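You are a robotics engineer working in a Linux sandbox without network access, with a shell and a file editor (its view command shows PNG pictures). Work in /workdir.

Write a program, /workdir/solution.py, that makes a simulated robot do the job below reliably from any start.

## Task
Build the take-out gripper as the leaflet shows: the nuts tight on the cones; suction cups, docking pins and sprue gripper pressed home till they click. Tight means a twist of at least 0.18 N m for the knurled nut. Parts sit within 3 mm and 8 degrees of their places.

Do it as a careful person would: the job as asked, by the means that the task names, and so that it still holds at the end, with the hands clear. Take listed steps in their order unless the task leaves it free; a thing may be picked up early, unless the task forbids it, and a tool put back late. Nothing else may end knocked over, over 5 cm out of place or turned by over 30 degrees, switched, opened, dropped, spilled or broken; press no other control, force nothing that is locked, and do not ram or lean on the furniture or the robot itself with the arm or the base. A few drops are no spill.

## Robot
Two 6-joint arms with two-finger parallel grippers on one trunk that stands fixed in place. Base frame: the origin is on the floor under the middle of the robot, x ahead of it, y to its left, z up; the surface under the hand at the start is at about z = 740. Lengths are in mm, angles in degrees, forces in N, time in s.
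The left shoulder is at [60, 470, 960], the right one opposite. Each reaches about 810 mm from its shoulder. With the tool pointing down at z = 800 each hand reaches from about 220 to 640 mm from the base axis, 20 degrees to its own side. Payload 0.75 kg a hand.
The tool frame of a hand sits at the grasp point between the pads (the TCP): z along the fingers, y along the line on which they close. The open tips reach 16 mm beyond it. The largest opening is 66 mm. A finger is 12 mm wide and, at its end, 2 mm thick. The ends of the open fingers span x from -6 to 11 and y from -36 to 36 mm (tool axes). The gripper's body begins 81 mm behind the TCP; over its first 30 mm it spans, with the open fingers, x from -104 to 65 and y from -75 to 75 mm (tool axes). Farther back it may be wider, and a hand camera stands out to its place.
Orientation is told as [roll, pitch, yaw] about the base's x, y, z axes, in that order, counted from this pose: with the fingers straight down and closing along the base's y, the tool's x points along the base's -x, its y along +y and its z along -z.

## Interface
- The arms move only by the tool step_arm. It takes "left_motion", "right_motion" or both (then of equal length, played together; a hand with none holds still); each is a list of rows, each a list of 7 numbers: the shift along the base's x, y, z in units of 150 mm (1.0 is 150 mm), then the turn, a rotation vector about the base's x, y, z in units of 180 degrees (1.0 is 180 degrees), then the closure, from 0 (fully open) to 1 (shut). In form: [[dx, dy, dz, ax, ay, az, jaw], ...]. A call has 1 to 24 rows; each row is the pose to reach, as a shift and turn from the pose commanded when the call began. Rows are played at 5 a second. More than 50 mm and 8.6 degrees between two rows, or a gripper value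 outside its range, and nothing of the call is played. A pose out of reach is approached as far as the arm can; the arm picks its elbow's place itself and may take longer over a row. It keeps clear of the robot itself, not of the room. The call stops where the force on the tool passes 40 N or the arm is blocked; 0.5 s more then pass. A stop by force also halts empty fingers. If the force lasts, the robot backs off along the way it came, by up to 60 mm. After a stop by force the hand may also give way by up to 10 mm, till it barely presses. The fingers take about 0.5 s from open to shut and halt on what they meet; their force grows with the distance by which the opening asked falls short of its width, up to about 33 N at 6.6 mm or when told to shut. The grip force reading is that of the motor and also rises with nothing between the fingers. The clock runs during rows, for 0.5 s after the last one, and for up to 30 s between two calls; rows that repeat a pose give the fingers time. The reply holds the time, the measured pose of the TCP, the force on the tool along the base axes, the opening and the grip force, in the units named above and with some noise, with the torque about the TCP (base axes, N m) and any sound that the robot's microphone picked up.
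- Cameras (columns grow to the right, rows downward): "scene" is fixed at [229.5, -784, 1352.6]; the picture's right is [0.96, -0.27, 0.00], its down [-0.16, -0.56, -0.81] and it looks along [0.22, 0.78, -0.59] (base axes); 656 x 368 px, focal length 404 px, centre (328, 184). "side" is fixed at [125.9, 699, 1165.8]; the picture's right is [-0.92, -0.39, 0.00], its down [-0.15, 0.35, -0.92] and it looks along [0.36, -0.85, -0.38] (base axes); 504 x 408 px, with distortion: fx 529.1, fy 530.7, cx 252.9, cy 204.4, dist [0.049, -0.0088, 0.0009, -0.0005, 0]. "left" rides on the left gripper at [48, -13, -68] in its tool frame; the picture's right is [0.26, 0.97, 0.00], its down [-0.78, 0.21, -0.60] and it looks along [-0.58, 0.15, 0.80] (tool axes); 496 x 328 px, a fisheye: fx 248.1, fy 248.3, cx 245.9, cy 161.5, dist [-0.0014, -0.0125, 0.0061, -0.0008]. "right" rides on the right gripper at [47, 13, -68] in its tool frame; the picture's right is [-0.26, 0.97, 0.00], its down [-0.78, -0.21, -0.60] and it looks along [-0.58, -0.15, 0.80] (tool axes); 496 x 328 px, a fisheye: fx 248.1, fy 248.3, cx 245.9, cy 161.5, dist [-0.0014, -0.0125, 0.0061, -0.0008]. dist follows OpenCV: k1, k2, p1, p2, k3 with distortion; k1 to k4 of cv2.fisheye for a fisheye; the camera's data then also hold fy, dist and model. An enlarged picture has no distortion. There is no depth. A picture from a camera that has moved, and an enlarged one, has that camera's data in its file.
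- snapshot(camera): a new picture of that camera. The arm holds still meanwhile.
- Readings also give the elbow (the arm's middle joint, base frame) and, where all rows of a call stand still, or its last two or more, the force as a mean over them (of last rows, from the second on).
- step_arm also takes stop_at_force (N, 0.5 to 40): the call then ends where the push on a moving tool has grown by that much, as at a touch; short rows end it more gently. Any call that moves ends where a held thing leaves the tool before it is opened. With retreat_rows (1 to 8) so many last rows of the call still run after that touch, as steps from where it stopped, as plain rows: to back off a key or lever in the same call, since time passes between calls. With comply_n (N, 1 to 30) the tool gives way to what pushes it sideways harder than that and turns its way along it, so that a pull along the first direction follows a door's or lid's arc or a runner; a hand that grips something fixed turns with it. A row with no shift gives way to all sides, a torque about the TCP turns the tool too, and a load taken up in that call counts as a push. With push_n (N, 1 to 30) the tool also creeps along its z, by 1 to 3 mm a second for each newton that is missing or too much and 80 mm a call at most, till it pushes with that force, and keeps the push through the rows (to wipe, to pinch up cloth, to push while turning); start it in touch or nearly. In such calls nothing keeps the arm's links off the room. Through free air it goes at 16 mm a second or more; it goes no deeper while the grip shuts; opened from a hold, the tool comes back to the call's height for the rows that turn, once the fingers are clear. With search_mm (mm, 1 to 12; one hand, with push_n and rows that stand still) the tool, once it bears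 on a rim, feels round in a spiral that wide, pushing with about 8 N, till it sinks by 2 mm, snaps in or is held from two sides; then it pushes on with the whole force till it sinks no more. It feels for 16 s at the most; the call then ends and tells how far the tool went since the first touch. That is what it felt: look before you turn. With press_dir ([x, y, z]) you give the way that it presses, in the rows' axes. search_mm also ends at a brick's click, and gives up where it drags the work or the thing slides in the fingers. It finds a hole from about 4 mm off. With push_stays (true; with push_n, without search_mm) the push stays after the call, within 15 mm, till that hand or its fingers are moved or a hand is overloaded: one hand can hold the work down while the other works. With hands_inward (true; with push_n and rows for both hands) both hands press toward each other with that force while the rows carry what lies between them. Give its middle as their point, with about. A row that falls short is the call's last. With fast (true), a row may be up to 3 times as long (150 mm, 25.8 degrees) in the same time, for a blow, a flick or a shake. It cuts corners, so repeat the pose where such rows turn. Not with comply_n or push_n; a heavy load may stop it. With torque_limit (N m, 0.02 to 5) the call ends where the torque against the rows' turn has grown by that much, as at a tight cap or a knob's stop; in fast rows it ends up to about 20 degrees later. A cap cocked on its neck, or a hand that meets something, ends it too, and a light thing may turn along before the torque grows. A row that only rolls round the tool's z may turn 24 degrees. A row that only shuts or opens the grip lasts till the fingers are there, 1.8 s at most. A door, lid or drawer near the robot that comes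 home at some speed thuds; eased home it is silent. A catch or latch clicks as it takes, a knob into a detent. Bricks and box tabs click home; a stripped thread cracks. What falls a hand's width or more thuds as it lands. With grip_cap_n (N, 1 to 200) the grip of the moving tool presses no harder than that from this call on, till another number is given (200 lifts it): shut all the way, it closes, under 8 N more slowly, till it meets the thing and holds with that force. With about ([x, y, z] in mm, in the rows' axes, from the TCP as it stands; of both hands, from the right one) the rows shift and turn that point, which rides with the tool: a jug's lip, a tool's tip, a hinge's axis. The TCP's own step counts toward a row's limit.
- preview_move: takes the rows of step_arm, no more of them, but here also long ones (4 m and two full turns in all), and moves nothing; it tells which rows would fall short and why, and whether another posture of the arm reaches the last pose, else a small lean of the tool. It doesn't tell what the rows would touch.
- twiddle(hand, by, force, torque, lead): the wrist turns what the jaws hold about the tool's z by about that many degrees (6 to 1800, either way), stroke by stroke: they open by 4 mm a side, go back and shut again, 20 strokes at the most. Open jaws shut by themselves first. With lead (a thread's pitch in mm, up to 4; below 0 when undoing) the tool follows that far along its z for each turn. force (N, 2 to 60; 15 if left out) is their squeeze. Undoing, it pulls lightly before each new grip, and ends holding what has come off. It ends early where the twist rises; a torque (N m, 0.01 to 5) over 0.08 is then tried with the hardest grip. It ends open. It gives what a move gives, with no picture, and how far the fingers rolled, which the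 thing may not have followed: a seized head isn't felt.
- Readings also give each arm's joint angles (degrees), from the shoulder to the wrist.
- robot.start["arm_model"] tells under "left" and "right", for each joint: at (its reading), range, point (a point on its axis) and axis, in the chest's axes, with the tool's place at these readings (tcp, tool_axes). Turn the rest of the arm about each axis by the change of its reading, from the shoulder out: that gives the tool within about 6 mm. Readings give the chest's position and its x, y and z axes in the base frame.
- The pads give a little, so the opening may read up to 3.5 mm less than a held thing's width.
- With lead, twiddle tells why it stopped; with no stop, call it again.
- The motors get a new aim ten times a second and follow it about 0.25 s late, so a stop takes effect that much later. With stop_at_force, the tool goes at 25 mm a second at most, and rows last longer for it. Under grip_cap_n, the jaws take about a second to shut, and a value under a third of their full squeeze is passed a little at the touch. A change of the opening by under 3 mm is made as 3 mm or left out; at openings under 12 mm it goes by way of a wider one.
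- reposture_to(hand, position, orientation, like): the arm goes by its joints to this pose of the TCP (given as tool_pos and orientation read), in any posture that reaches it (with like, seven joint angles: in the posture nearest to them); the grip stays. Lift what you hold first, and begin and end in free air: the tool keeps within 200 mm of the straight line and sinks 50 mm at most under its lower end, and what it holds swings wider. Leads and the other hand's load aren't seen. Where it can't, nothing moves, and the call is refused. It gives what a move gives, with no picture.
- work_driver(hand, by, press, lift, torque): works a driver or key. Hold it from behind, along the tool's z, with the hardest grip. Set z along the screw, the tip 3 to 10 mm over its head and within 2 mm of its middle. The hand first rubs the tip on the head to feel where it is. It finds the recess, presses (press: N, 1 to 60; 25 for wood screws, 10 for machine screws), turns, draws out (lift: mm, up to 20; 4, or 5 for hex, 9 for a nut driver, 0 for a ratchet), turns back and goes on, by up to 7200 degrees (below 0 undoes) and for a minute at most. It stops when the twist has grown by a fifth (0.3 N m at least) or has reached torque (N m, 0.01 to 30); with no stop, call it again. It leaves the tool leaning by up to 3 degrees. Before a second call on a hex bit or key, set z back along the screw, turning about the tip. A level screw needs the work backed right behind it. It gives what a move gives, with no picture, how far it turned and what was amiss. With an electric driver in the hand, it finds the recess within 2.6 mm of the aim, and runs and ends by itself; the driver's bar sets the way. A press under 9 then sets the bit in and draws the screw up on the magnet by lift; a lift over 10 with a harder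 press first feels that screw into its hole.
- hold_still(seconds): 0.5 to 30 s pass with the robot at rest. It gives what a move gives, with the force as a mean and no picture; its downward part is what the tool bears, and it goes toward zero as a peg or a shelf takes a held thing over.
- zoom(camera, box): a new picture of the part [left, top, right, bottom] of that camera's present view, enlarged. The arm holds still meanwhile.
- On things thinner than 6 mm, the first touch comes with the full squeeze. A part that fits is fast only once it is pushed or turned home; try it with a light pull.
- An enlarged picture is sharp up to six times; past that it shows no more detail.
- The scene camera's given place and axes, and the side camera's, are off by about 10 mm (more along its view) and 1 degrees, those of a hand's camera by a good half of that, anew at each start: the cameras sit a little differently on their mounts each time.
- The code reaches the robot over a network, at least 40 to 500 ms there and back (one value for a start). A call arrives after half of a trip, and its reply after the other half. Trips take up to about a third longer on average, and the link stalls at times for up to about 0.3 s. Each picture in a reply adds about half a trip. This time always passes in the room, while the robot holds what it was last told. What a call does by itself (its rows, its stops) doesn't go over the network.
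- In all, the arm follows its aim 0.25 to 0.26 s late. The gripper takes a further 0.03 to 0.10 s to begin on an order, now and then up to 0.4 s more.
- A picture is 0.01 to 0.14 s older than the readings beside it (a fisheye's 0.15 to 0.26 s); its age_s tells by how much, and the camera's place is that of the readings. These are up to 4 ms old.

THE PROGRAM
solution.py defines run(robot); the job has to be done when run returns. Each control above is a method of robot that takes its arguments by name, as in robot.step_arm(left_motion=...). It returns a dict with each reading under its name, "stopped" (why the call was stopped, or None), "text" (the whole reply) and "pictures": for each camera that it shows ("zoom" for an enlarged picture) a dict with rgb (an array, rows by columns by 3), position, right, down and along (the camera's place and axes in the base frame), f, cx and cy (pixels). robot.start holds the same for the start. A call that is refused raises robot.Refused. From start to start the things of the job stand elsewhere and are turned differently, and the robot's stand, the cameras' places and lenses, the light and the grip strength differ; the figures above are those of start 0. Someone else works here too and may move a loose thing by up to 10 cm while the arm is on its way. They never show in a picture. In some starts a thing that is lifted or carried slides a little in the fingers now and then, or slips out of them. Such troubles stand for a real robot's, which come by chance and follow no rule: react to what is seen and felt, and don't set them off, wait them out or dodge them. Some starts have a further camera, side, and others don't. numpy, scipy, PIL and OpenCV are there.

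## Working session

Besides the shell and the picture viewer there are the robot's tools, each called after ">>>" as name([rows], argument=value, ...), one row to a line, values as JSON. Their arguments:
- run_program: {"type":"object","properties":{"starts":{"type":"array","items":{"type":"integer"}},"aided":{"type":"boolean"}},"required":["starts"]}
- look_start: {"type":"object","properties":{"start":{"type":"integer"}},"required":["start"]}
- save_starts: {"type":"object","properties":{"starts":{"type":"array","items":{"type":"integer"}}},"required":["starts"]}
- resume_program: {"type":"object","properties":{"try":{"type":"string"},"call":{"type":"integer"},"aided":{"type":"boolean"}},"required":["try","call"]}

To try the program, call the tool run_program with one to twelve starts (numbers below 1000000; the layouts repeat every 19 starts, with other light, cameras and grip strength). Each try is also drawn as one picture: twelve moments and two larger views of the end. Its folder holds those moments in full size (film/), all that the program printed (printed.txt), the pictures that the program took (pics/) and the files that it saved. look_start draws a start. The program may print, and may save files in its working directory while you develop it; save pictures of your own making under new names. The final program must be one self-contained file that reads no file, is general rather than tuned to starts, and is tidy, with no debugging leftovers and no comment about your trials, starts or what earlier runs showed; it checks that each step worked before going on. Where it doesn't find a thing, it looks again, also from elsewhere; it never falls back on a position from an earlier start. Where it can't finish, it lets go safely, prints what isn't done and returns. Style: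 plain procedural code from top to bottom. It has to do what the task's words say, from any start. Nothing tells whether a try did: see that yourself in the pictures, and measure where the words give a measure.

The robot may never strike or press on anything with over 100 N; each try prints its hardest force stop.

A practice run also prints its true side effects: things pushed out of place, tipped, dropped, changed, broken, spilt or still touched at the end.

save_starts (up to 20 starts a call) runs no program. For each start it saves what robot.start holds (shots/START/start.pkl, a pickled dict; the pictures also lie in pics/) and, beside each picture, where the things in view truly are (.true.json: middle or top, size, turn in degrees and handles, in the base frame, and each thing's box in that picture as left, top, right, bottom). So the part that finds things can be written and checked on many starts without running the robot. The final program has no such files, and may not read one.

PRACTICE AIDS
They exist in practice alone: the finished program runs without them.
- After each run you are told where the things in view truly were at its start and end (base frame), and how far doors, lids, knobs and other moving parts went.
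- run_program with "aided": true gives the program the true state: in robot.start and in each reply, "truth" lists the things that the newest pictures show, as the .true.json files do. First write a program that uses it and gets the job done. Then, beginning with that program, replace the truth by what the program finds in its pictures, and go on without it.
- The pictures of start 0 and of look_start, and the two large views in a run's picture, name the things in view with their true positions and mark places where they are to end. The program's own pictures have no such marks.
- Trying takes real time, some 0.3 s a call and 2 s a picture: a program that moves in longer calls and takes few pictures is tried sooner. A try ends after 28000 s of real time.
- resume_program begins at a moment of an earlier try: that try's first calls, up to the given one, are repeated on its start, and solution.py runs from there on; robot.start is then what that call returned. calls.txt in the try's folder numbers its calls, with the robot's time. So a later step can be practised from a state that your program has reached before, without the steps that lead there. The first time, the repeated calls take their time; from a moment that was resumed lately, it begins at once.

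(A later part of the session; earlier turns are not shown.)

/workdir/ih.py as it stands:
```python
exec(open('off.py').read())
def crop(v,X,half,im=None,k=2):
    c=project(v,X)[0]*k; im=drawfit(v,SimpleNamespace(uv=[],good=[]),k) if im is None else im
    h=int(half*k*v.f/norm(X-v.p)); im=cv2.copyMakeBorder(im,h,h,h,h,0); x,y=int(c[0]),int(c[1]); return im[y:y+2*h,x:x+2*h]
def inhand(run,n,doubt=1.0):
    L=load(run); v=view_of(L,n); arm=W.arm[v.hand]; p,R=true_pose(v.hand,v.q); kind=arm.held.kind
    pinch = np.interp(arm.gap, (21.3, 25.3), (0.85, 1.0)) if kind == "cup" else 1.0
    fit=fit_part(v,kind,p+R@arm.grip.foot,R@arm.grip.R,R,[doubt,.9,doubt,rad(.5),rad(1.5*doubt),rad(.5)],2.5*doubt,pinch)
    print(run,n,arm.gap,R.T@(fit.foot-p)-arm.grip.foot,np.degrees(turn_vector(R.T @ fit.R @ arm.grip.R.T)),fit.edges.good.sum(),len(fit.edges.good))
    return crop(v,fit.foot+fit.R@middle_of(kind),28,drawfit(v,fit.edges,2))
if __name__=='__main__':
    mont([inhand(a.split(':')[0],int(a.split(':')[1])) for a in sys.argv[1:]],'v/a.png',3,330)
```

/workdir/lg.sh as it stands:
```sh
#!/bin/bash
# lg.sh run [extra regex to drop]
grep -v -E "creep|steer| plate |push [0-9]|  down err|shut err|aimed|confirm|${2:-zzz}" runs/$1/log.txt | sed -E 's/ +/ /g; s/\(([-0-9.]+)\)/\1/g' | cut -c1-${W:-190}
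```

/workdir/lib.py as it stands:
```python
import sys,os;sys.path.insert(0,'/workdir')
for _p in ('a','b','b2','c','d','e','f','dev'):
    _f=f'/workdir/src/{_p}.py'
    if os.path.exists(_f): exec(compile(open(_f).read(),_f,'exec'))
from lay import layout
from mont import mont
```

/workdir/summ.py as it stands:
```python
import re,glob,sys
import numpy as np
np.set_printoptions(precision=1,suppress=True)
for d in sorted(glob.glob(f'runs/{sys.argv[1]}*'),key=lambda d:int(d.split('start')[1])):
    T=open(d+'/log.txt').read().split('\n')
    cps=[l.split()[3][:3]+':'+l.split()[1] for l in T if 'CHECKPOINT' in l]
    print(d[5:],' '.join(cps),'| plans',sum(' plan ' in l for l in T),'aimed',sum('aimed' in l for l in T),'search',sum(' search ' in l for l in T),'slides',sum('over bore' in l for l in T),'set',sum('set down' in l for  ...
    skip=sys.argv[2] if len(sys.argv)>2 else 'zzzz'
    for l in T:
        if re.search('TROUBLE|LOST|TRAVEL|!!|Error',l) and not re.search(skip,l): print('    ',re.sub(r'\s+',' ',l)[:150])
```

>>> run_program(starts=[95,97,100,102,104,105,106,107,108,109,110,112], aided=true)

```text
start 95: the program ran to its end; ended at 400 s after 221 calls; force stops 0; side effects: tg cone is still touched; picture: runs/020_start95/film.png
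truly, at the start (base frame, mm): stand-off cone middle [544.0, -21.0, 751.0], turned 9.0 degrees; stand-off cone middle [269.0, -59.0, 751.0], turned -110.0 degrees; stand-off cone middle [339.0, -5.0, 751.0], turned 125.0 degrees; stand-off cone middle [447.0, 83.0, 751.0], turned 43.0 degrees; knurled nut middle [338.0, 92.0, 747.0], turned 1.0 degrees; suction cup middle [284.0, -378.0, 753.0], turned 76.0 degrees; knurled nut middle [489.0, 278.0, 747.0], turned -138.0 degrees; suction cup middle [441.0, -408.0, 753.0], turned -148.0 degrees; knurled nut middle [394.0, 240.0, 747.0], turned -170.0 degrees; suction cup middle [474.0, -216.0, 753.0], turned 97.0 degrees; knurled nut middle [377.0, -307.0, 747.0], turned -78.0 degrees; suction cup middle [547.0, -176.0, 753.0], turned 80.0 degrees; docking pin middle [320.0, -140.0, 786.0], turned -90.0 degrees; docking pin middle [320.0, -200.0, 786.0], turned -90.0 degrees; sprue gripper middle [388.0, -202.0, 780.0], turned -132.0 degrees
truly, at the end (base frame, mm): stand-off cone middle [573.0, -89.0, 927.0], turned 8.0 degrees; stand-off cone middle [497.0, -103.0, 801.0], turned 130.0 degrees; stand-off cone middle [413.0, -103.0, 801.0], turned 148.0 degrees; stand-off cone middle [413.0, -17.0, 801.0], turned 74.0 degrees; knurled nut middle [338.0, 92.0, 747.0], turned 1.0 degrees; suction cup middle [284.0, -378.0, 753.0], turned 76.0 degrees; knurled nut middle [489.0, 278.0, 747.0], turned -138.0 degrees; suction cup middle [441.0, -408.0, 753.0], turned -148.0 degrees; knurled nut middle [394.0, 240.0, 747.0], turned -170.0 degrees; suction cup middle [474.0, -216.0, 753.0], turned 97.0 degrees; knurled nut middle [377.0, -307.0, 747.0], turned -78.0 degrees; suction cup middle [547.0, -176.0,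 753.0], turned 80.0 degrees; docking pin middle [320.0, -140.0, 786.0], turned -90.0 degrees; docking pin middle [320.0, -200.0, 786.0], turned -90.0 degrees; sprue gripper middle [388.0, -202.0, 780.0], turned -132.0 degrees; leaflet middle [738.0, -60.0, 873.0], turned -91.0 degrees
Stopped: no place was found for the cone in the hand.
The right hand could not be withdrawn: no place was found for the cone in the hand.
Not done: 1 cone(s) to set on the studs, 4 nut(s) to tighten, 1 sprue gripper to press home, 4 suction cup(s) to press home, 2 docking pin(s) to press home.

start 97: the program ran to its end; ended at 928 s after 618 calls; force stops 0; side effects: tg nut is still touched; picture: runs/020_start97/film.png
truly, at the start (base frame, mm): stand-off cone middle [494.0, 331.0, 751.0], turned 143.0 degrees; stand-off cone middle [287.0, 474.0, 751.0], turned 78.0 degrees; stand-off cone middle [552.0, 493.0, 751.0], turned -163.0 degrees; stand-off cone middle [518.0, 192.0, 751.0], turned 74.0 degrees; knurled nut middle [291.0, 416.0, 747.0], turned -50.0 degrees; suction cup middle [500.0, 47.0, 753.0], turned 91.0 degrees; knurled nut middle [283.0, 332.0, 747.0], turned 17.0 degrees; suction cup middle [308.0, 221.0, 753.0], turned -153.0 degrees; knurled nut middle [405.0, 306.0, 747.0], turned -48.0 degrees; suction cup middle [523.0, -188.0, 753.0], turned 103.0 degrees; knurled nut middle [520.0, 124.0, 747.0], turned -157.0 degrees; suction cup middle [408.0, -69.0, 753.0], turned -65.0 degrees; docking pin middle [270.0, 60.0, 786.0], turned -90.0 degrees; docking pin middle [270.0, 0.0, 786.0], turned -90.0 degrees; sprue gripper middle [343.0, -143.0, 780.0], turned 123.0 degrees; leaflet middle [679.0, 223.0, 873.0], turned -88.0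 degrees
truly, at the end (base frame, mm): stand-off cone middle [363.0, 96.0, 801.0], turned 112.0 degrees; stand-off cone middle [447.0, 184.0, 801.0], turned 44.0 degrees; stand-off cone middle [447.0, 97.0, 801.0], turned 155.0 degrees; stand-off cone middle [363.0, 184.0, 801.0], turned -155.0 degrees; knurled nut middle [447.0, 183.0, 819.0], turned -95.0 degrees; suction cup middle [500.0, 47.0, 753.0], turned 91.0 degrees; knurled nut middle [363.0, 96.0, 819.0], turned -21.0 degrees; suction cup middle [308.0, 221.0, 753.0], turned -153.0 degrees; knurled nut middle [447.0, 96.0, 819.0], turned -47.0 degrees; suction cup middle [523.0, -188.0, 753.0], turned 103.0 degrees; knurled nut middle [510.0, 131.0, 916.0], turned -157.0 degrees; suction cup middle [408.0, -69.0, 753.0], turned -65.0 degrees; docking pin middle [270.0, 60.0, 786.0], turned -90.0 degrees; docking pin middle [270.0, 0.0, 786.0], turned -90.0 degrees; sprue gripper middle [343.0, -143.0, 780.0], turned 123.0 degrees; leaflet middle [679.0, 223.0, 873.0], turned -88.0 degrees
Stopped: no place was found for the nut in the hand.
The left hand could not be withdrawn: no place was found for the nut in the hand.
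Not done: 1 nut(s) to tighten, 1 sprue gripper to press home, 4 suction cup(s) to press home, 2 docking pin(s) to press home.

start 100: the program ran to its end; ended at 231 s after 110 calls; force stops 0; side effects: tg cone is still touched; picture: runs/020_start100/film.png
truly, at the start (base frame, mm): stand-off cone middle [474.0, 215.0, 751.0], turned 16.0 degrees; stand-off cone middle [424.0, 317.0, 751.0], turned -24.0 degrees; stand-off cone middle [353.0, 241.0, 751.0], turned 56.0 degrees; stand-off cone middle [331.0, 22.0, 751.0], turned 104.0 degrees; knurled nut middle [295.0, 93.0, 747.0], turned 128.0 degrees; suction cup middle [469.0, -330.0, 753.0], turned -94.0 degrees; knurled nut middle [383.0, 144.0, 747.0], turned 13.0 degrees; suction cup middle [519.0, -321.0, 753.0], turned -108.0 degrees; knurled nut middle [547.0, 173.0, 747.0], turned 74.0 degrees; suction cup middle [495.0, -162.0, 753.0], turned 79.0 degrees; knurled nut middle [594.0, 88.0, 747.0], turned -180.0 degrees; suction cup middle [565.0, -38.0, 753.0], turned 126.0 degrees; docking pin middle [320.0, -90.0, 786.0], turned -90.0 degrees; docking pin middle [320.0, -150.0, 786.0], turned -90.0 degrees; sprue gripper middle [352.0, -251.0, 780.0], turned -70.0 degrees
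truly, at the end (base frame, mm): stand-off cone middle [474.0, 215.0, 751.0], turned 16.0 degrees; stand-off cone middle [424.0, 317.0, 751.0], turned -24.0 degrees; stand-off cone middle [413.0, 33.0, 801.0], turned 137.0 degrees; stand-off cone middle [335.0, 21.0, 930.0], turned 104.0 degrees; knurled nut middle [295.0, 93.0, 747.0], turned 128.0 degrees; suction cup middle [469.0, -330.0, 753.0], turned -94.0 degrees; knurled nut middle [383.0, 144.0, 747.0], turned 13.0 degrees; suction cup middle [519.0, -321.0, 753.0], turned -108.0 degrees; knurled nut middle [547.0, 173.0, 747.0], turned 74.0 degrees; suction cup middle [495.0, -162.0, 753.0], turned 79.0 degrees; knurled nut middle [594.0, 88.0, 747.0], turned -180.0 degrees; suction cup middle [565.0, -38.0, 753.0], turned 126.0 degrees; docking pin middle [320.0, -90.0, 786.0], turned -90.0 degrees; docking pin middle [320.0, -150.0, 786.0], turned -90.0 degrees; sprue gripper middle [352.0, -251.0, 780.0], turned -70.0 degrees; leaflet middle [748.0, 36.0, 873.0], turned -92.0 degrees
Stopped: no place was found for the cone in the hand.
The right hand could not be withdrawn: no place was found for the cone in the hand.
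Not done: 3 cone(s) to set on the studs, 4 nut(s) to tighten, 1 sprue gripper to press home, 4 suction cup(s) to press home, 2 docking pin(s) to press home.

start 102: the program ran to its end; ended at 1100 s after 670 calls; force stops 0; side effects: tg nut is still touched; picture: runs/020_start102/film.png
truly, at the start (base frame, mm): stand-off cone middle [577.0, 243.0, 751.0], turned 127.0 degrees; stand-off cone middle [709.0, 384.0, 751.0], turned 117.0 degrees; stand-off cone middle [494.0, 273.0, 751.0], turned -32.0 degrees; stand-off cone middle [643.0, 139.0, 751.0], turned -12.0 degrees; knurled nut middle [457.0, 333.0, 747.0], turned 162.0 degrees; suction cup middle [625.0, -125.0, 753.0], turned 62.0 degrees; knurled nut middle [519.0, 365.0, 747.0], turned -180.0 degrees; suction cup middle [530.0, -81.0, 753.0], turned -85.0 degrees; knurled nut middle [551.0, 477.0, 747.0], turned -177.0 degrees; suction cup middle [571.0, -256.0, 753.0], turned 21.0 degrees; knurled nut middle [368.0, 10.0, 747.0], turned -72.0 degrees; suction cup middle [473.0, -178.0, 753.0], turned 98.0 degrees; docking pin middle [420.0, 10.0, 786.0], turned -90.0 degrees; docking pin middle [420.0, -50.0, 786.0], turned -90.0 degrees; sprue gripper middle [594.0, -58.0, 780.0], turned -167.0 degrees
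truly, at the end (base frame, mm): stand-off cone middle [513.0, 46.0, 801.0], turned 156.0 degrees; stand-off cone middle [597.0, 133.0, 801.0], turned 30.0 degrees; stand-off cone middle [513.0, 134.0, 801.0], turned 100.0 degrees; stand-off cone middle [597.0, 46.0, 801.0], turned 46.0 degrees; knurled nut middle [513.0, 133.0, 819.0], turned -9.0 degrees; suction cup middle [625.0, -125.0, 753.0], turned 62.0 degrees; knurled nut middle [519.0, 365.0, 747.0], turned -180.0 degrees; suction cup middle [530.0, -81.0, 753.0], turned -85.0 degrees; knurled nut middle [513.0, 47.0, 819.0], turned 109.0 degrees; suction cup middle [571.0, -256.0, 753.0], turned 21.0 degrees; knurled nut middle [372.0, 5.0, 922.0], turned -68.0 degrees; suction cup middle [473.0, -178.0, 753.0], turned 98.0 degrees; docking pin middle [420.0, 10.0, 786.0], turned -90.0 degrees; docking pin middle [420.0, -50.0, 786.0], turned -90.0 degrees; sprue gripper middle [594.0, -58.0, 780.0], turned -167.0 degrees
Stopped: no place was found for the nut in the hand.
The left hand could not be withdrawn: no place was found for the nut in the hand.
Not done: 2 nut(s) to tighten, 1 sprue gripper to press home, 4 suction cup(s) to press home, 2 docking pin(s) to press home.

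start 104: the program ran to its end; ended at 2186 s after 1221 calls; force stops 0; side effects: none; picture: runs/020_start104/film.png
truly, at the start (base frame, mm): stand-off cone middle [398.0, 73.0, 751.0], turned -40.0 degrees; stand-off cone middle [346.0, 161.0, 751.0], turned 7.0 degrees; stand-off cone middle [423.0, 359.0, 751.0], turned 72.0 degrees; stand-off cone middle [478.0, 189.0, 751.0], turned -124.0 degrees; knurled nut middle [597.0, -109.0, 747.0], turned -126.0 degrees; suction cup middle [351.0, -72.0, 753.0], turned 30.0 degrees; knurled nut middle [419.0, 135.0, 747.0], turned -11.0 degrees; suction cup middle [477.0, -398.0, 753.0], turned 16.0 degrees; knurled nut middle [408.0, 209.0, 747.0], turned -37.0 degrees; suction cup middle [467.0, -246.0, 753.0], turned -136.0 degrees; knurled nut middle [592.0, 101.0, 747.0], turned -130.0 degrees; suction cup middle [587.0, -193.0, 753.0], turned -101.0 degrees; docking pin middle [370.0, -140.0, 786.0], turned -90.0 degrees; docking pin middle [370.0, -200.0, 786.0], turned -90.0 degrees; sprue gripper middle [328.0, 62.0, 780.0], turned -106.0 degrees
truly, at the end (base frame, mm): stand-off cone middle [547.0, -104.0, 801.0], turned 20.0 degrees; stand-off cone middle [547.0, -17.0, 801.0], turned 108.0 degrees; stand-off cone middle [463.0, -104.0, 801.0], turned -54.0 degrees; stand-off cone middle [463.0, -16.0, 801.0], turned -145.0 degrees; knurled nut middle [547.0, -103.0, 819.0], turned -96.0 degrees; suction cup middle [547.0, -104.0, 849.0], turned 52.0 degrees; knurled nut middle [463.0, -104.0, 819.0], turned 55.0 degrees; suction cup middle [463.0, -103.0, 849.0], turned 42.0 degrees; knurled nut middle [463.0, -17.0, 819.0], turned -140.0 degrees; suction cup middle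 [463.0, -16.0, 849.0], turned -99.0 degrees; knurled nut middle [547.0, -16.0, 819.0], turned -179.0 degrees; suction cup middle [547.0, -17.0, 849.0], turned -166.0 degrees; docking pin middle [505.0, 38.0, 819.0], turned -156.0 degrees; docking pin middle [505.0, -160.0, 818.0], turned -93.0 degrees; sprue gripper middle [505.0, -60.0, 818.0], turned -90.0 degrees
The take-out gripper is built.

start 105: the program ran to its end; ended at 192 s after 76 calls; force stops 0; side effects: tg cone is still touched; picture: runs/020_start105/film.png
truly, at the start (base frame, mm): stand-off cone middle [277.0, 316.0, 751.0], turned -45.0 degrees; stand-off cone middle [283.0, 205.0, 751.0], turned -106.0 degrees; stand-off cone middle [375.0, 267.0, 751.0], turned -99.0 degrees; stand-off cone middle [263.0, 133.0, 751.0], turned 142.0 degrees; knurled nut middle [430.0, 172.0, 747.0], turned 158.0 degrees; suction cup middle [397.0, -183.0, 753.0], turned -32.0 degrees; knurled nut middle [470.0, -8.0, 747.0], turned -168.0 degrees; suction cup middle [236.0, -360.0, 753.0], turned 75.0 degrees; knurled nut middle [204.0, -36.0, 747.0], turned -51.0 degrees; suction cup middle [352.0, -261.0, 753.0], turned 160.0 degrees; knurled nut middle [458.0, 42.0, 747.0], turned -130.0 degrees; suction cup middle [473.0, -114.0, 753.0], turned -31.0 degrees; docking pin middle [220.0, -90.0, 786.0], turned -90.0 degrees; docking pin middle [220.0, -150.0, 786.0], turned -90.0 degrees; sprue gripper middle [207.0, 20.0, 780.0], turned -160.0 degrees; leaflet middle [639.0, 46.0, 873.0], turned -82.0 degrees
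truly, at the end (base frame, mm): stand-off cone middle [277.0, 316.0, 751.0], turned -45.0 degrees; stand-off cone middle [284.0, 201.0, 922.0], turned -106.0 degrees; stand-off cone middle [375.0, 267.0, 751.0], turned -99.0 degrees; stand-off cone middle [263.0, 133.0, 751.0], turned 142.0 degrees; knurled nut middle [430.0, 172.0, 747.0], turned 158.0 degrees; suction cup middle [397.0, -183.0, 753.0], turned -32.0 degrees; knurled nut middle [470.0, -8.0, 747.0], turned -168.0 degrees; suction cup middle [236.0, -360.0, 753.0], turned 75.0 degrees; knurled nut middle [204.0, -36.0, 747.0], turned -51.0 degrees; suction cup middle [352.0, -261.0, 753.0], turned 160.0 degrees; knurled nut middle [458.0, 42.0, 747.0], turned -130.0 degrees; suction cup middle [473.0, -114.0, 753.0], turned -31.0 degrees; docking pin middle [220.0, -90.0, 786.0], turned -90.0 degrees; docking pin middle [220.0, -150.0, 786.0], turned -90.0 degrees; sprue gripper middle [207.0, 20.0, 780.0], turned -160.0 degrees; leaflet middle [639.0, 46.0, 873.0], turned -82.0 degrees
Stopped: no place was found for the cone in the hand.
The left hand could not be withdrawn: no place was found for the cone in the hand.
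Not done: 4 cone(s) to set on the studs, 4 nut(s) to tighten, 1 sprue gripper to press home, 4 suction cup(s) to press home, 2 docking pin(s) to press home.

start 106: the program ran to its end; ended at 219 s after 106 calls; force stops 0; side effects: tg cone is still touched; picture: runs/020_start106/film.png
truly, at the start (base frame, mm): stand-off cone middle [454.0, 183.0, 751.0], turned -74.0 degrees; stand-off cone middle [505.0, 267.0, 751.0], turned -165.0 degrees; stand-off cone middle [399.0, 258.0, 751.0], turned -99.0 degrees; stand-off cone middle [553.0, 173.0, 751.0], turned 130.0 degrees; knurled nut middle [369.0, 92.0, 747.0], turned -124.0 degrees; suction cup middle [460.0, -149.0, 753.0], turned -97.0 degrees; knurled nut middle [334.0, -20.0, 747.0], turned -70.0 degrees; suction cup middle [567.0, -163.0, 753.0], turned 16.0 degrees; knurled nut middle [608.0, 35.0, 747.0], turned 6.0 degrees; suction cup middle [518.0, -274.0, 753.0], turned 46.0 degrees; knurled nut middle [392.0, 188.0, 747.0], turned -7.0 degrees; suction cup middle [457.0, -331.0, 753.0], turned -69.0 degrees; docking pin middle [370.0, -90.0, 786.0], turned -90.0 degrees; docking pin middle [370.0, -150.0, 786.0], turned -90.0 degrees; sprue gripper middle [532.0, -335.0, 780.0], turned 169.0 degrees
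truly, at the end (base frame, mm): stand-off cone middle [463.0, 33.0, 801.0], turned -85.0 degrees; stand-off cone middle [505.0, 267.0, 751.0], turned -165.0 degrees; stand-off cone middle [399.0, 258.0, 751.0], turned -99.0 degrees; stand-off cone middle [536.0, 36.0, 929.0], turned 129.0 degrees; knurled nut middle [369.0, 92.0, 747.0], turned -124.0 degrees; suction cup middle [460.0, -149.0, 753.0], turned -97.0 degrees; knurled nut middle [334.0, -20.0, 747.0], turned -70.0 degrees; suction cup middle [567.0, -163.0, 753.0], turned 16.0 degrees; knurled nut middle [608.0, 35.0, 747.0], turned 6.0 degrees; suction cup middle [518.0, -274.0, 753.0], turned 46.0 degrees; knurled nut middle [392.0, 188.0, 747.0], turned -7.0 degrees; suction cup middle [457.0, -331.0, 753.0], turned -69.0 degrees; docking pin middle [370.0, -90.0, 786.0], turned -90.0 degrees; docking pin middle [370.0, -150.0, 786.0], turned -90.0 degrees; sprue gripper middle [532.0, -335.0, 780.0], turned 169.0 degrees; leaflet middle [796.0, -27.0, 873.0], turned -86.0 degrees
Stopped: no place was found for the cone in the hand.
The left hand could not be withdrawn: no place was found for the cone in the hand.
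Not done: 3 cone(s) to set on the studs, 4 nut(s) to tighten, 1 sprue gripper to press home, 4 suction cup(s) to press home, 2 docking pin(s) to press home.

start 107: the program ran to its end; ended at 289 s after 134 calls; force stops 0; side effects: tg cone is still touched; picture: runs/020_start107/film.png
truly, at the start (base frame, mm): stand-off cone middle [243.0, 16.0, 751.0], turned 115.0 degrees; stand-off cone middle [434.0, 181.0, 751.0], turned -31.0 degrees; stand-off cone middle [609.0, 166.0, 751.0], turned -116.0 degrees; stand-off cone middle [329.0, 168.0, 751.0], turned 10.0 degrees; knurled nut middle [526.0, 178.0, 747.0], turned 152.0 degrees; suction cup middle [523.0, -101.0, 753.0], turned -35.0 degrees; knurled nut middle [441.0, 123.0, 747.0], turned 44.0 degrees; suction cup middle [335.0, -232.0, 753.0], turned 32.0 degrees; knurled nut middle [228.0, -206.0, 747.0], turned -75.0 degrees; suction cup middle [367.0, -398.0, 753.0], turned -22.0 degrees; knurled nut middle [305.0, -7.0, 747.0], turned 64.0 degrees; suction cup middle [436.0, -253.0, 753.0], turned -154.0 degrees; docking pin middle [270.0, -140.0, 786.0], turned -90.0 degrees; docking pin middle [270.0, -200.0, 786.0], turned -90.0 degrees; sprue gripper middle [372.0, -309.0, 780.0], turned -130.0 degrees; leaflet middle [663.0, -158.0, 873.0], turned -91.0 degrees
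truly, at the end (base frame, mm): stand-off cone middle [241.0, 18.0, 925.0], turned 114.0 degrees; stand-off cone middle [434.0, 181.0, 751.0], turned -31.0 degrees; stand-off cone middle [609.0, 166.0, 751.0], turned -116.0 degrees; stand-off cone middle [363.0, -16.0, 801.0], turned 141.0 degrees; knurled nut middle [526.0, 178.0, 747.0], turned 152.0 degrees; suction cup middle [523.0, -101.0, 753.0], turned -35.0 degrees; knurled nut middle [441.0, 123.0, 747.0], turned 44.0 degrees; suction cup middle [335.0, -232.0, 753.0], turned 32.0 degrees; knurled nut middle [228.0, -206.0, 747.0], turned -75.0 degrees; suction cup middle [367.0, -398.0, 753.0], turned -22.0 degrees; knurled nut middle [305.0, -7.0, 747.0], turned 64.0 degrees; suction cup middle [436.0, -253.0, 753.0], turned -154.0 degrees; docking pin middle [270.0, -140.0, 786.0], turned -90.0 degrees; docking pin middle [270.0, -200.0, 786.0], turned -90.0 degrees; sprue gripper middle [372.0, -309.0, 780.0], turned -130.0 degrees
Stopped: no place was found for the cone in the hand.
The right hand could not be withdrawn: no place was found for the cone in the hand.
Not done: 3 cone(s) to set on the studs, 4 nut(s) to tighten, 1 sprue gripper to press home, 4 suction cup(s) to press home, 2 docking pin(s) to press home.

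start 108: the program ran to its end; ended at 517 s after 312 calls; force stops 0; side effects: tg nut is still touched; picture: runs/020_start108/film.png
truly, at the start (base frame, mm): stand-off cone middle [356.0, -120.0, 751.0], turned 28.0 degrees; stand-off cone middle [397.0, 61.0, 751.0], turned -58.0 degrees; stand-off cone middle [511.0, 97.0, 751.0], turned 65.0 degrees; stand-off cone middle [297.0, 39.0, 751.0], turned -107.0 degrees; knurled nut middle [397.0, 238.0, 747.0], turned 46.0 degrees; suction cup middle [571.0, -194.0, 753.0], turned 141.0 degrees; knurled nut middle [504.0, 221.0, 747.0], turned 24.0 degrees; suction cup middle [485.0, -271.0, 753.0], turned -129.0 degrees; knurled nut middle [391.0, 179.0, 747.0], turned 27.0 degrees; suction cup middle [429.0, -442.0, 753.0], turned -137.0 degrees; knurled nut middle [276.0, -269.0, 747.0], turned -48.0 degrees; suction cup middle [441.0, -360.0, 753.0], turned -103.0 degrees; docking pin middle [320.0, -190.0, 786.0], turned -90.0 degrees; docking pin middle [320.0, -250.0, 786.0], turned -90.0 degrees; sprue gripper middle [428.0, -278.0, 780.0], turned 90.0 degrees; leaflet middle [739.0, -62.0, 873.0], turned -83.0 degrees
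truly, at the end (base frame, mm): stand-off cone middle [497.0, -153.0, 801.0], turned 70.0 degrees; stand-off cone middle [497.0, -67.0, 801.0], turned -106.0 degrees; stand-off cone middle [413.0, -67.0, 801.0], turned 66.0 degrees; stand-off cone middle [413.0, -153.0, 801.0], turned -139.0 degrees; knurled nut middle [397.0, 238.0, 747.0], turned 46.0 degrees; suction cup middle [571.0, -194.0, 753.0], turned 141.0 degrees; knurled nut middle [507.0, 221.0, 920.0], turned 24.0 degrees; suction cup middle [485.0, -271.0, 753.0], turned -129.0 degrees; knurled nut middle [391.0, 179.0, 747.0], turned 27.0 degrees; suction cup middle [429.0, -442.0, 753.0], turned -137.0 degrees; knurled nut middle [309.0, -10.0, 747.0], turned 38.0 degrees; suction cup middle [441.0, -360.0, 753.0], turned -103.0 degrees; docking pin middle [320.0, -190.0, 786.0], turned -90.0 degrees; docking pin middle [320.0, -250.0, 786.0], turned -90.0 degrees; sprue gripper middle [428.0, -278.0, 780.0], turned 90.0 degrees; leaflet middle [739.0, -62.0, 873.0], turned -83.0 degrees
Stopped: no place was found for the nut in the hand.
The left hand could not be withdrawn: no place was found for the nut in the hand.
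Not done: 4 nut(s) to tighten, 1 sprue gripper to press home, 4 suction cup(s) to press home, 2 docking pin(s) to press home.

start 109: the program ran to its end; ended at 393 s after 215 calls; force stops 0; side effects: tg cone is still touched; picture: runs/020_start109/film.png
truly, at the start (base frame, mm): stand-off cone middle [589.0, 149.0, 751.0], turned -110.0 degrees; stand-off cone middle [583.0, -20.0, 751.0], turned -29.0 degrees; stand-off cone middle [633.0, 322.0, 751.0], turned 109.0 degrees; stand-off cone middle [419.0, 348.0, 751.0], turned -129.0 degrees; knurled nut middle [601.0, 85.0, 747.0], turned 170.0 degrees; suction cup middle [539.0, -136.0, 753.0], turned -116.0 degrees; knurled nut middle [296.0, 152.0, 747.0], turned -13.0 degrees; suction cup middle [466.0, -139.0, 753.0], turned 115.0 degrees; knurled nut middle [479.0, 298.0, 747.0], turned 161.0 degrees; suction cup middle [566.0, -330.0, 753.0], turned 120.0 degrees; knurled nut middle [388.0, -102.0, 747.0], turned -44.0 degrees; suction cup middle [346.0, -285.0, 753.0], turned 19.0 degrees; docking pin middle [320.0, -40.0, 786.0], turned -90.0 degrees; docking pin middle [320.0, -100.0, 786.0], turned -90.0 degrees; sprue gripper middle [275.0, -4.0, 780.0], turned -9.0 degrees
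truly, at the end (base frame, mm): stand-off cone middle [497.0, 83.0, 801.0], turned -131.0 degrees; stand-off cone middle [595.0, -46.0, 926.0], turned -28.0 degrees; stand-off cone middle [413.0, -4.0, 801.0], turned 47.0 degrees; stand-off cone middle [413.0, 83.0, 801.0], turned -158.0 degrees; knurled nut middle [601.0, 85.0, 747.0], turned 170.0 degrees; suction cup middle [539.0, -136.0, 753.0], turned -116.0 degrees; knurled nut middle [296.0, 152.0, 747.0], turned -13.0 degrees; suction cup middle [466.0, -139.0, 753.0], turned 115.0 degrees; knurled nut middle [479.0, 298.0, 747.0], turned 161.0 degrees; suction cup middle [566.0, -330.0, 753.0], turned 120.0 degrees; knurled nut middle [388.0, -102.0, 747.0], turned -44.0 degrees; suction cup middle [346.0, -285.0, 753.0], turned 19.0 degrees; docking pin middle [320.0, -40.0, 786.0], turned -90.0 degrees; docking pin middle [320.0, -100.0, 786.0], turned -90.0 degrees; sprue gripper middle [275.0, -4.0, 780.0], turned -9.0 degrees; leaflet middle [739.0, 61.0, 873.0], turned -90.0 degrees
Stopped: no place was found for the cone in the hand.
The right hand could not be withdrawn: no place was found for the cone in the hand.
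Not done: 1 cone(s) to set on the studs, 4 nut(s) to tighten, 1 sprue gripper to press home, 4 suction cup(s) to press home, 2 docking pin(s) to press home.

start 110: the program ran to its end; ended at 1062 s after 550 calls; force stops 0; side effects: tg nut is still touched; picture: runs/020_start110/film.png
truly, at the start (base frame, mm): stand-off cone middle [610.0, 138.0, 751.0], turned 13.0 degrees; stand-off cone middle [515.0, 142.0, 751.0], turned 31.0 degrees; stand-off cone middle [512.0, 225.0, 751.0], turned -42.0 degrees; stand-off cone middle [418.0, 175.0, 751.0], turned 64.0 degrees; knurled nut middle [431.0, 105.0, 747.0], turned 133.0 degrees; suction cup middle [459.0, -362.0, 753.0], turned 69.0 degrees; knurled nut middle [403.0, 45.0, 747.0], turned 83.0 degrees; suction cup middle [625.0, -143.0, 753.0], turned -172.0 degrees; knurled nut middle [571.0, 241.0, 747.0], turned 102.0 degrees; suction cup middle [493.0, -228.0, 753.0], turned 90.0 degrees; knurled nut middle [399.0, -32.0, 747.0], turned -65.0 degrees; suction cup middle [472.0, -148.0, 753.0], turned -151.0 degrees; docking pin middle [420.0, -90.0, 786.0], turned -90.0 degrees; docking pin middle [420.0, -150.0, 786.0], turned -90.0 degrees; sprue gripper middle [579.0, -167.0, 780.0], turned -99.0 degrees
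truly, at the end (base frame, mm): stand-off cone middle [513.0, -53.0, 801.0], turned 42.0 degrees; stand-off cone middle [513.0, 33.0, 801.0], turned 61.0 degrees; stand-off cone middle [597.0, -53.0, 801.0], turned 19.0 degrees; stand-off cone middle [597.0, 33.0, 801.0], turned -87.0 degrees; knurled nut middle [513.0, 33.0, 819.0], turned 119.0 degrees; suction cup middle [459.0, -362.0, 753.0], turned 69.0 degrees; knurled nut middle [406.0, 54.0, 921.0], turned 79.0 degrees; suction cup middle [625.0, -143.0, 753.0], turned -172.0 degrees; knurled nut middle [578.0, 164.0, 747.0], turned 95.0 degrees; suction cup middle [493.0, -228.0, 753.0], turned 90.0 degrees; knurled nut middle [513.0, -54.0, 819.0], turned -28.0 degrees; suction cup middle [472.0, -148.0, 753.0], turned -151.0 degrees; docking pin middle [420.0, -90.0, 786.0], turned -90.0 degrees; docking pin middle [420.0, -150.0, 786.0], turned -90.0 degrees; sprue gripper middle [579.0, -167.0, 780.0], turned -99.0 degrees; leaflet middle [815.0, -55.0, 873.0], turned -106.0 degrees
Stopped: no place was found for the nut in the hand.
The right hand could not be withdrawn: no place was found for the nut in the hand.
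Not done: 2 nut(s) to tighten, 1 sprue gripper to press home, 4 suction cup(s) to press home, 2 docking pin(s) to press home.

start 112: the program ran to its end; ended at 984 s after 487 calls; force stops 0; side effects: tg nut is still touched; picture: runs/020_start112/film.png
truly, at the start (base frame, mm): stand-off cone middle [445.0, 372.0, 751.0], turned -178.0 degrees; stand-off cone middle [411.0, -152.0, 751.0], turned -99.0 degrees; stand-off cone middle [452.0, 283.0, 751.0], turned 50.0 degrees; stand-off cone middle [289.0, 243.0, 751.0], turned 149.0 degrees; knurled nut middle [512.0, -10.0, 747.0], turned 162.0 degrees; suction cup middle [304.0, -263.0, 753.0], turned -112.0 degrees; knurled nut middle [391.0, 327.0, 747.0], turned 47.0 degrees; suction cup middle [517.0, -69.0, 753.0], turned -107.0 degrees; knurled nut middle [291.0, 172.0, 747.0], turned -85.0 degrees; suction cup middle [342.0, -336.0, 753.0], turned -150.0 degrees; knurled nut middle [518.0, 102.0, 747.0], turned 42.0 degrees; suction cup middle [487.0, -128.0, 753.0], turned 46.0 degrees; docking pin middle [270.0, -90.0, 786.0], turned -90.0 degrees; docking pin middle [270.0, -150.0, 786.0], turned -90.0 degrees; sprue gripper middle [385.0, 121.0, 780.0], turned 115.0 degrees; leaflet middle [668.0, -24.0, 873.0], turned -90.0 degrees
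truly, at the end (base frame, mm): stand-off cone middle [363.0, 34.0, 801.0], turned 141.0 degrees; stand-off cone middle [447.0, -53.0, 801.0], turned -138.0 degrees; stand-off cone middle [363.0, -54.0, 801.0], turned 10.0 degrees; stand-off cone middle [447.0, 33.0, 801.0], turned -120.0 degrees; knurled nut middle [512.0, -10.0, 747.0], turned 162.0 degrees; suction cup middle [304.0, -263.0, 753.0], turned -112.0 degrees; knurled nut middle [363.0, 33.0, 819.0], turned 10.0 degrees; suction cup middle [517.0, -69.0, 753.0], turned -107.0 degrees; knurled nut middle [447.0, 34.0, 819.0], turned -143.0 degrees; suction cup middle [342.0, -336.0, 753.0], turned -150.0 degrees; knurled nut middle [361.0, -52.0, 926.0], turned -21.0 degrees; suction cup middle [487.0, -128.0, 753.0], turned 46.0 degrees; docking pin middle [270.0, -90.0, 786.0], turned -90.0 degrees; docking pin middle [270.0, -150.0, 786.0], turned -90.0 degrees; sprue gripper middle [385.0, 121.0, 780.0], turned 115.0 degrees; leaflet middle [668.0, -24.0, 873.0], turned -90.0 degrees
Stopped: no place was found for the nut in the hand.
The left hand could not be withdrawn: no place was found for the nut in the hand.
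Not done: 2 nut(s) to tighten, 1 sprue gripper to press home, 4 suction cup(s) to press home, 2 docking pin(s) to press home.
```

```bash
cd /workdir; for s in 105 106 108 112; do echo == $s; W=200 ./lg.sh 020_start$s | tail -8; done
```

```text
== 105
 70 165 TROUBLE no place was found for the cone in the hand
 71 169 TROUBLE no place was found for the cone in the hand
 72 174 TROUBLE no place was found for the cone in the hand
 73 179 TROUBLE no place was found for the cone in the hand
 74 183 TROUBLE no place was found for the cone in the hand
 75 188 TROUBLE no place was found for the cone in the hand
 76 191 TROUBLE no place was found for the cone in the hand
 76 191 TROUBLE no place was found for the cone in the hand
== 106
 100 194 TROUBLE no place was found for the cone in the hand
 101 199 TROUBLE no place was found for the cone in the hand
 102 204 TROUBLE no place was found for the cone in the hand
 103 208 TROUBLE no place was found for the cone in the hand
 104 212 TROUBLE no place was found for the cone in the hand
 105 215 TROUBLE no place was found for the cone in the hand
 106 219 TROUBLE no place was found for the cone in the hand
 106 219 TROUBLE no place was found for the cone in the hand
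== 108
 306 502 TROUBLE no place was found for the nut in the hand
 307 504 TROUBLE no place was found for the nut in the hand
 308 507 TROUBLE no place was found for the nut in the hand
 309 510 TROUBLE no place was found for the nut in the hand
 310 512 TROUBLE no place was found for the nut in the hand
 311 515 TROUBLE no place was found for the nut in the hand
 312 517 TROUBLE no place was found for the nut in the hand
 312 517 TROUBLE no place was found for the nut in the hand
== 112
 481 966 TROUBLE no place was found for the nut in the hand
 482 969 TROUBLE no place was found for the nut in the hand
 483 972 TROUBLE no place was found for the nut in the hand
 484 975 TROUBLE no place was found for the nut in the hand
 485 978 TROUBLE no place was found for the nut in the hand
 486 981 TROUBLE no place was found for the nut in the hand
 487 984 TROUBLE no place was found for the nut in the hand
 487 984 TROUBLE no place was found for the nut in the hand
```

```bash
cd /workdir; for s in 95 97 100 102 105 106 107 108 109 110 112; do echo == $s; W=170 ./lg.sh 020_start$s | grep -B2 -m1 "can't be brought" ; done; python3 summ.py 020 'snap|torque grew|no place was|be brought'
```

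```text
== 95
 193 336 inspect cone [579.4 -84.1 740. ] (([ 0., -0., 0.]), 1.0, 1.6, 1.0, 0.91, 0.05) ('TRUE', [580.0, -87.0, 751.0], 7.0, 0)
 206 349 inhand cone [-3.1 0. 18.6] (([ 0.9, 0.7, -1. ]), ([ 0.1, -0.1, 0.1]), 0.86, 70) None
 206 349 TROUBLE the cone can't be brought to its place as it is held
== 97
 590 881 inspect nut [522.4 122. 740. ] (([-0., 0., 0.]), 1.0, 1.8, 1.0, 0.94, 0.0) ('TRUE', [520.0, 124.0, 747.0], -157.0, 0)
 603 894 inhand nut [ 0.6 -0. 16.2] (([0.3, 0.2, 0.7]), ([-0. , 0.9, 0. ]), 0.94, 62) None
 603 894 TROUBLE the nut can't be brought to its place as it is held
== 100
 84 165 inspect cone [331.5 18.8 740. ] (([0., 0., 0.]), 0.93, 1.9, 1.0, 0.95, 0.02) ('TRUE', [331.0, 22.0, 751.0], 104.0, 0)
 95 178 inhand cone [ 3.4 -0. 17.6] (([ 0.5, 0.1, -0.6]), ([ 0.3, -1. , -0. ]), 0.83, 93) None
 95 178 TROUBLE the cone can't be brought to its place as it is held
== 102
 642 1053 inspect nut [368.2 5.8 740. ] (([0., 0., 0.]), 1.0, 1.9, 1.0, 0.98, 0.01) ('TRUE', [368.0, 10.0, 747.0], -72.0, 0)
 655 1066 inhand nut [ 6.6 0. 19.4] (([-1.1, 0. , -1.4]), ([ 0. , 0.6, -0. ]), 0.92, 54) None
 655 1066 TROUBLE the nut can't be brought to its place as it is held
== 105
 51 120 inspect cone [289.7 199.7 740. ] (([-0., 0., 0.]), 0.94, 1.8, 1.0, 0.95, 0.06) ('TRUE', [283.0, 205.0, 751.0], -106.0, 0)
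 61 133 inhand cone [ 1.8 -0. 16.9] (([-0.1, -0.3, -0.6]), ([ 0.2, -1.1, 0. ]), 0.86, 101) None
 61 133 TROUBLE the cone can't be brought to its place as it is held
== 106
 91 166 inhand cone [ 3.6 -0. 18.6] (([-0. , -0. , 0.3]), ([-0.4, -0.8, 0.1]), 0.87, 101) None
 93 170 inhand cone [ 3.5 -0. 18.9] (([ 0.2, 0.1, -0.2]), ([ 0.2, 0.1, -0.1]), 0.78, 91) None
 93 170 TROUBLE the cone can't be brought to its place as it is held
== 107
 107 218 inspect cone [249.4 17.9 740. ] (([-0., -0., 0.]), 0.91, 1.9, 1.0, 0.91, 0.02) ('TRUE', [243.0, 16.0, 751.0], 115.0, 0)
 119 233 inhand cone [-1.3 0. 17.5] (([ 1.6, 0.3, -0.7]), ([-0.4, -0.3, -0.1]), 0.86, 109) None
 119 233 TROUBLE the cone can't be brought to its place as it is held
== 108
 269 436 inhand nut [ 2.7 0.5 18.6] (([-0. , -0.1, -0.1]), ([ 0.1, -0.1, -0. ]), 0.78, 49) None
 269 436 INHAND other [-4.4 0.9 -4.5] [ 0.1 -49.3 0. ] 0.92 ('TRUE', [496.0, -155.0, 879.0], -7.0, 2)
 269 436 TROUBLE the nut can't be brought to its place as it is held
== 109
 190 334 inspect cone [593.1 -40.2 740. ] (([-0., -0., 0.]), 0.91, 1.7, 1.0, 0.86, 0.04) ('TRUE', [594.0, -45.0, 751.0], -28.0, 0)
 201 346 inhand cone [-3. 0. 17.7] (([-0. , 1.4, -1.6]), ([-0.1, 0.4, -0.1]), 0.78, 97) None
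 201 346 TROUBLE the cone can't be brought to its place as it is held
== 110
 523 1011 inspect nut [404.3 46.1 740. ] (([0., 0., 0.]), 0.88, 2.0, 1.0, 0.92, 0.0) ('TRUE', [402.0, 46.0, 747.0], 83.0, 0)
 535 1025 inhand nut [ 7. -0. 18.6] (([-0.4, 1.1, -1.1]), ([-0.4, 0.9, 0.3]), 0.95, 57) None
 535 1025 TROUBLE the nut can't be brought to its place as it is held
== 112
 470 941 shot side
 474 947 inhand nut [ 2.1 0.5 18.1] (([ 0.1, -0. , -0.2]), ([-0. , 0.5, 0. ]), 0.92, 61) None
 474 947 TROUBLE the nut can't be brought to its place as it is held
020_start95 sur:95 | plans 5 aimed 4 search 0 slides 1 set 0 noplate 0
020_start97 sur:90 con:316 | plans 8 aimed 11 search 0 slides 0 set 0 noplate 0
020_start100 sur:100 | plans 2 aimed 1 search 0 slides 0 set 0 noplate 0
020_start102 sur:110 con:474 | plans 9 aimed 12 search 1 slides 1 set 0 noplate 1
      200 314 TROUBLE a cone was not where it had been seen
020_start104 sur:102 con:338 nut:1607 spr:1667 cup:1976 pin:2181 | plans 16 aimed 22 search 0 slides 1 set 0 noplate 2
020_start105 sur:106 | plans 1 aimed 0 search 0 slides 0 set 0 noplate 0
020_start106 sur:100 | plans 2 aimed 1 search 0 slides 0 set 0 noplate 0
020_start107 sur:104 | plans 2 aimed 2 search 0 slides 0 set 0 noplate 0
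020_start108 sur:99 con:389 | plans 7 aimed 8 search 0 slides 0 set 1 noplate 0
      156 270 TROUBLE a cone was not where it had been seen
020_start109 sur:98 | plans 6 aimed 4 search 0 slides 1 set 0 noplate 0
      133 222 TROUBLE a cone was not where it had been seen
      134 226 TRAVEL spare -6.808478330461096 [32.1 12.2]
      150 250 TRAVEL spare -7.7607646791768445 [16.3 27.2]
020_start110 sur:99 con:372 | plans 8 aimed 6 search 0 slides 0 set 1 noplate 0
020_start112 sur:115 con:370 | plans 7 aimed 9 search 0 slides 0 set 0 noplate 0
```

```bash
cd /workdir; grep -h -B1 "INHAND" runs/020*/log.txt | sed -E 's/ +/ /g' | cut -c1-170 | head -40; cat off.py; cat ih4.py
```

```text
 217 336 inhand cone [ 8.1 -0. 19. ] (([-0.4, 0. , 5.8]), ([-0. , 0.1, 0. ]), (0.51), (31)) None
 217 336 INHAND other [-0.2 0.3 8.5] [ 0.1 3.3 -0.1] 0.63 ('TRUE', [786.0, 377.0, 791.0], 100.0, 0)
--
 220 344 inhand cone [ 7.8 0.3 27.5] (([ 0.2, 0. , -0.3]), ([-0.1, 0.3, 0.2]), (0.54), (38)) None
 220 344 INHAND other [-0.1 -0.4 -2.4] [-0.1 -2.9 0.2] 0.79 ('TRUE', [596.0, 134.0, 884.0], 29.0, 3)
--
 98 183 inhand cone [ 9.2 0. 18.8] (([-0.1, 0.4, 1.7]), ([-0.1, -0.3, 0.1]), (0.73), (22)) None
 98 183 INHAND other [-0.1 0.4 1.5] [-0.2 -0.3 0.1] 0.98 ('TRUE', [347.0, 160.0, 797.0], 7.0, 0)
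--
 269 436 inhand nut [ 2.7 0.5 18.6] (([-0. , -0.1, -0.1]), ([ 0.1, -0.1, -0. ]), (0.78), (49)) None
 269 436 INHAND other [-4.4 0.9 -4.5] [ 0.1 -49.3 0. ] 0.92 ('TRUE', [496.0, -155.0, 879.0], -7.0, 2)
exec(open('/workdir/lib.py').read())
import glob,json
def load(run): return pickle.load(open(f'/workdir/runs/{run}/log.pkl','rb'))
def view_of(L,n):
    e=next(e for e in L if e['n']>=n); vars(W).update(pickle.loads(e['state'])); W.sightings=[]; W.truth=e["truth"]; W.robot=SimpleNamespace(truth=e["truth"],n=e["n"])
    v=make_view(e['hand'],dict(e['picture'],rgb=cv2.imdecode(e['picture']['rgb'],1))); v.n=e['n']; return v
def bgr(v,g=1.): return (255*(v.rgb[...,::-1]/255.)**g).astype(np.uint8).copy()
exec(open('ih.py').read().split("if __name__")[0])
import re
def job(d):
    L=load(d); lines=open(f'runs/{d}/log.txt').read().split('\n'); res=[]; last=None
    for k,l in enumerate(lines):
        m=re.match(r'\s*(\d+)\s+\d+\s+inhand (\w+)',l)
        if not m or ' plate ' not in lines[k-1]: continue
        n=int(m.group(1)); kind=m.group(2); v=view_of(L,n); arm=W.arm[v.hand]
        fitted=fit_camera(without(v,raised_parts(v)),(7,5,3,2),4.0,rad(1.5))
        ok=see_in_hand(v,1.0); p,R=true_pose(v.hand,v.q)
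        f,A=arm.held.foot,arm.held.R; c=f+A[:,2]*BULK[kind][1]/2
        cc=fitted.p+fitted.R@v.R.T@(c-v.p); rel=about_z(-W.plate[3])@(cc-W.plate[:3])
        P=np.r_[np.round((W.plate[:2]-(5,-10))/50)*50+(5,-10),790]
        T=[t for t in W.truth if kind in t['name']]; t=min(T,key=lambda t:norm(t['centre']-c))
        e=rel-(t['centre']-P); hx=unit(np.cross(R[:,1],UP)); hx*=np.sign(hx@R[:,0])
        res.append(dict(d=d,n=n,kind=kind,ok=ok,hand=v.hand,tooltilt=np.degrees(np.arcsin(R[2,0])),e=np.array([e@hx,e@R[:,1],e[2]]),tilt=np.degrees(np.arccos(min(1,A[2,2]))),true=t['tilt'],y=arm.grip.foot[1],score=W.dbg,gap=arm.gap))
    return res
if __name__=='__main__':
    from multiprocessing import Pool
    ds=[os.path.basename(d) for d in sorted(glob.glob('runs/01[57]_*'))]
    with Pool(2) as P: R=sum(P.map(job,ds,1),[])
    pickle.dump(R,open('ih4.pkl','wb'))
    for kind in SHAPES:
        for lo,hi in ((-60,-25),(-25,-5),(-5,5),(5,25),(25,60)):
            r=[x for x in R if x['kind']==kind and lo<=x['tooltilt']<hi and x['ok'] and x['true']<4]
            if r: E=np.array([x['e'] for x in r]); print(kind,lo,hi,len(r),'mean',E.mean(0),'sd',E.std(0),'y %.1f %.1f'%(np.mean([x['y'] for x in r]),np.std([x['y'] for x in r])))
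    print([(x['d'][4:].replace('start',''),x['n'],x['kind'],int(x['ok']),round(x['tilt']),x['true']) for x in R if abs(x['true']-x['tilt'])>3 and x['true']<70])
```

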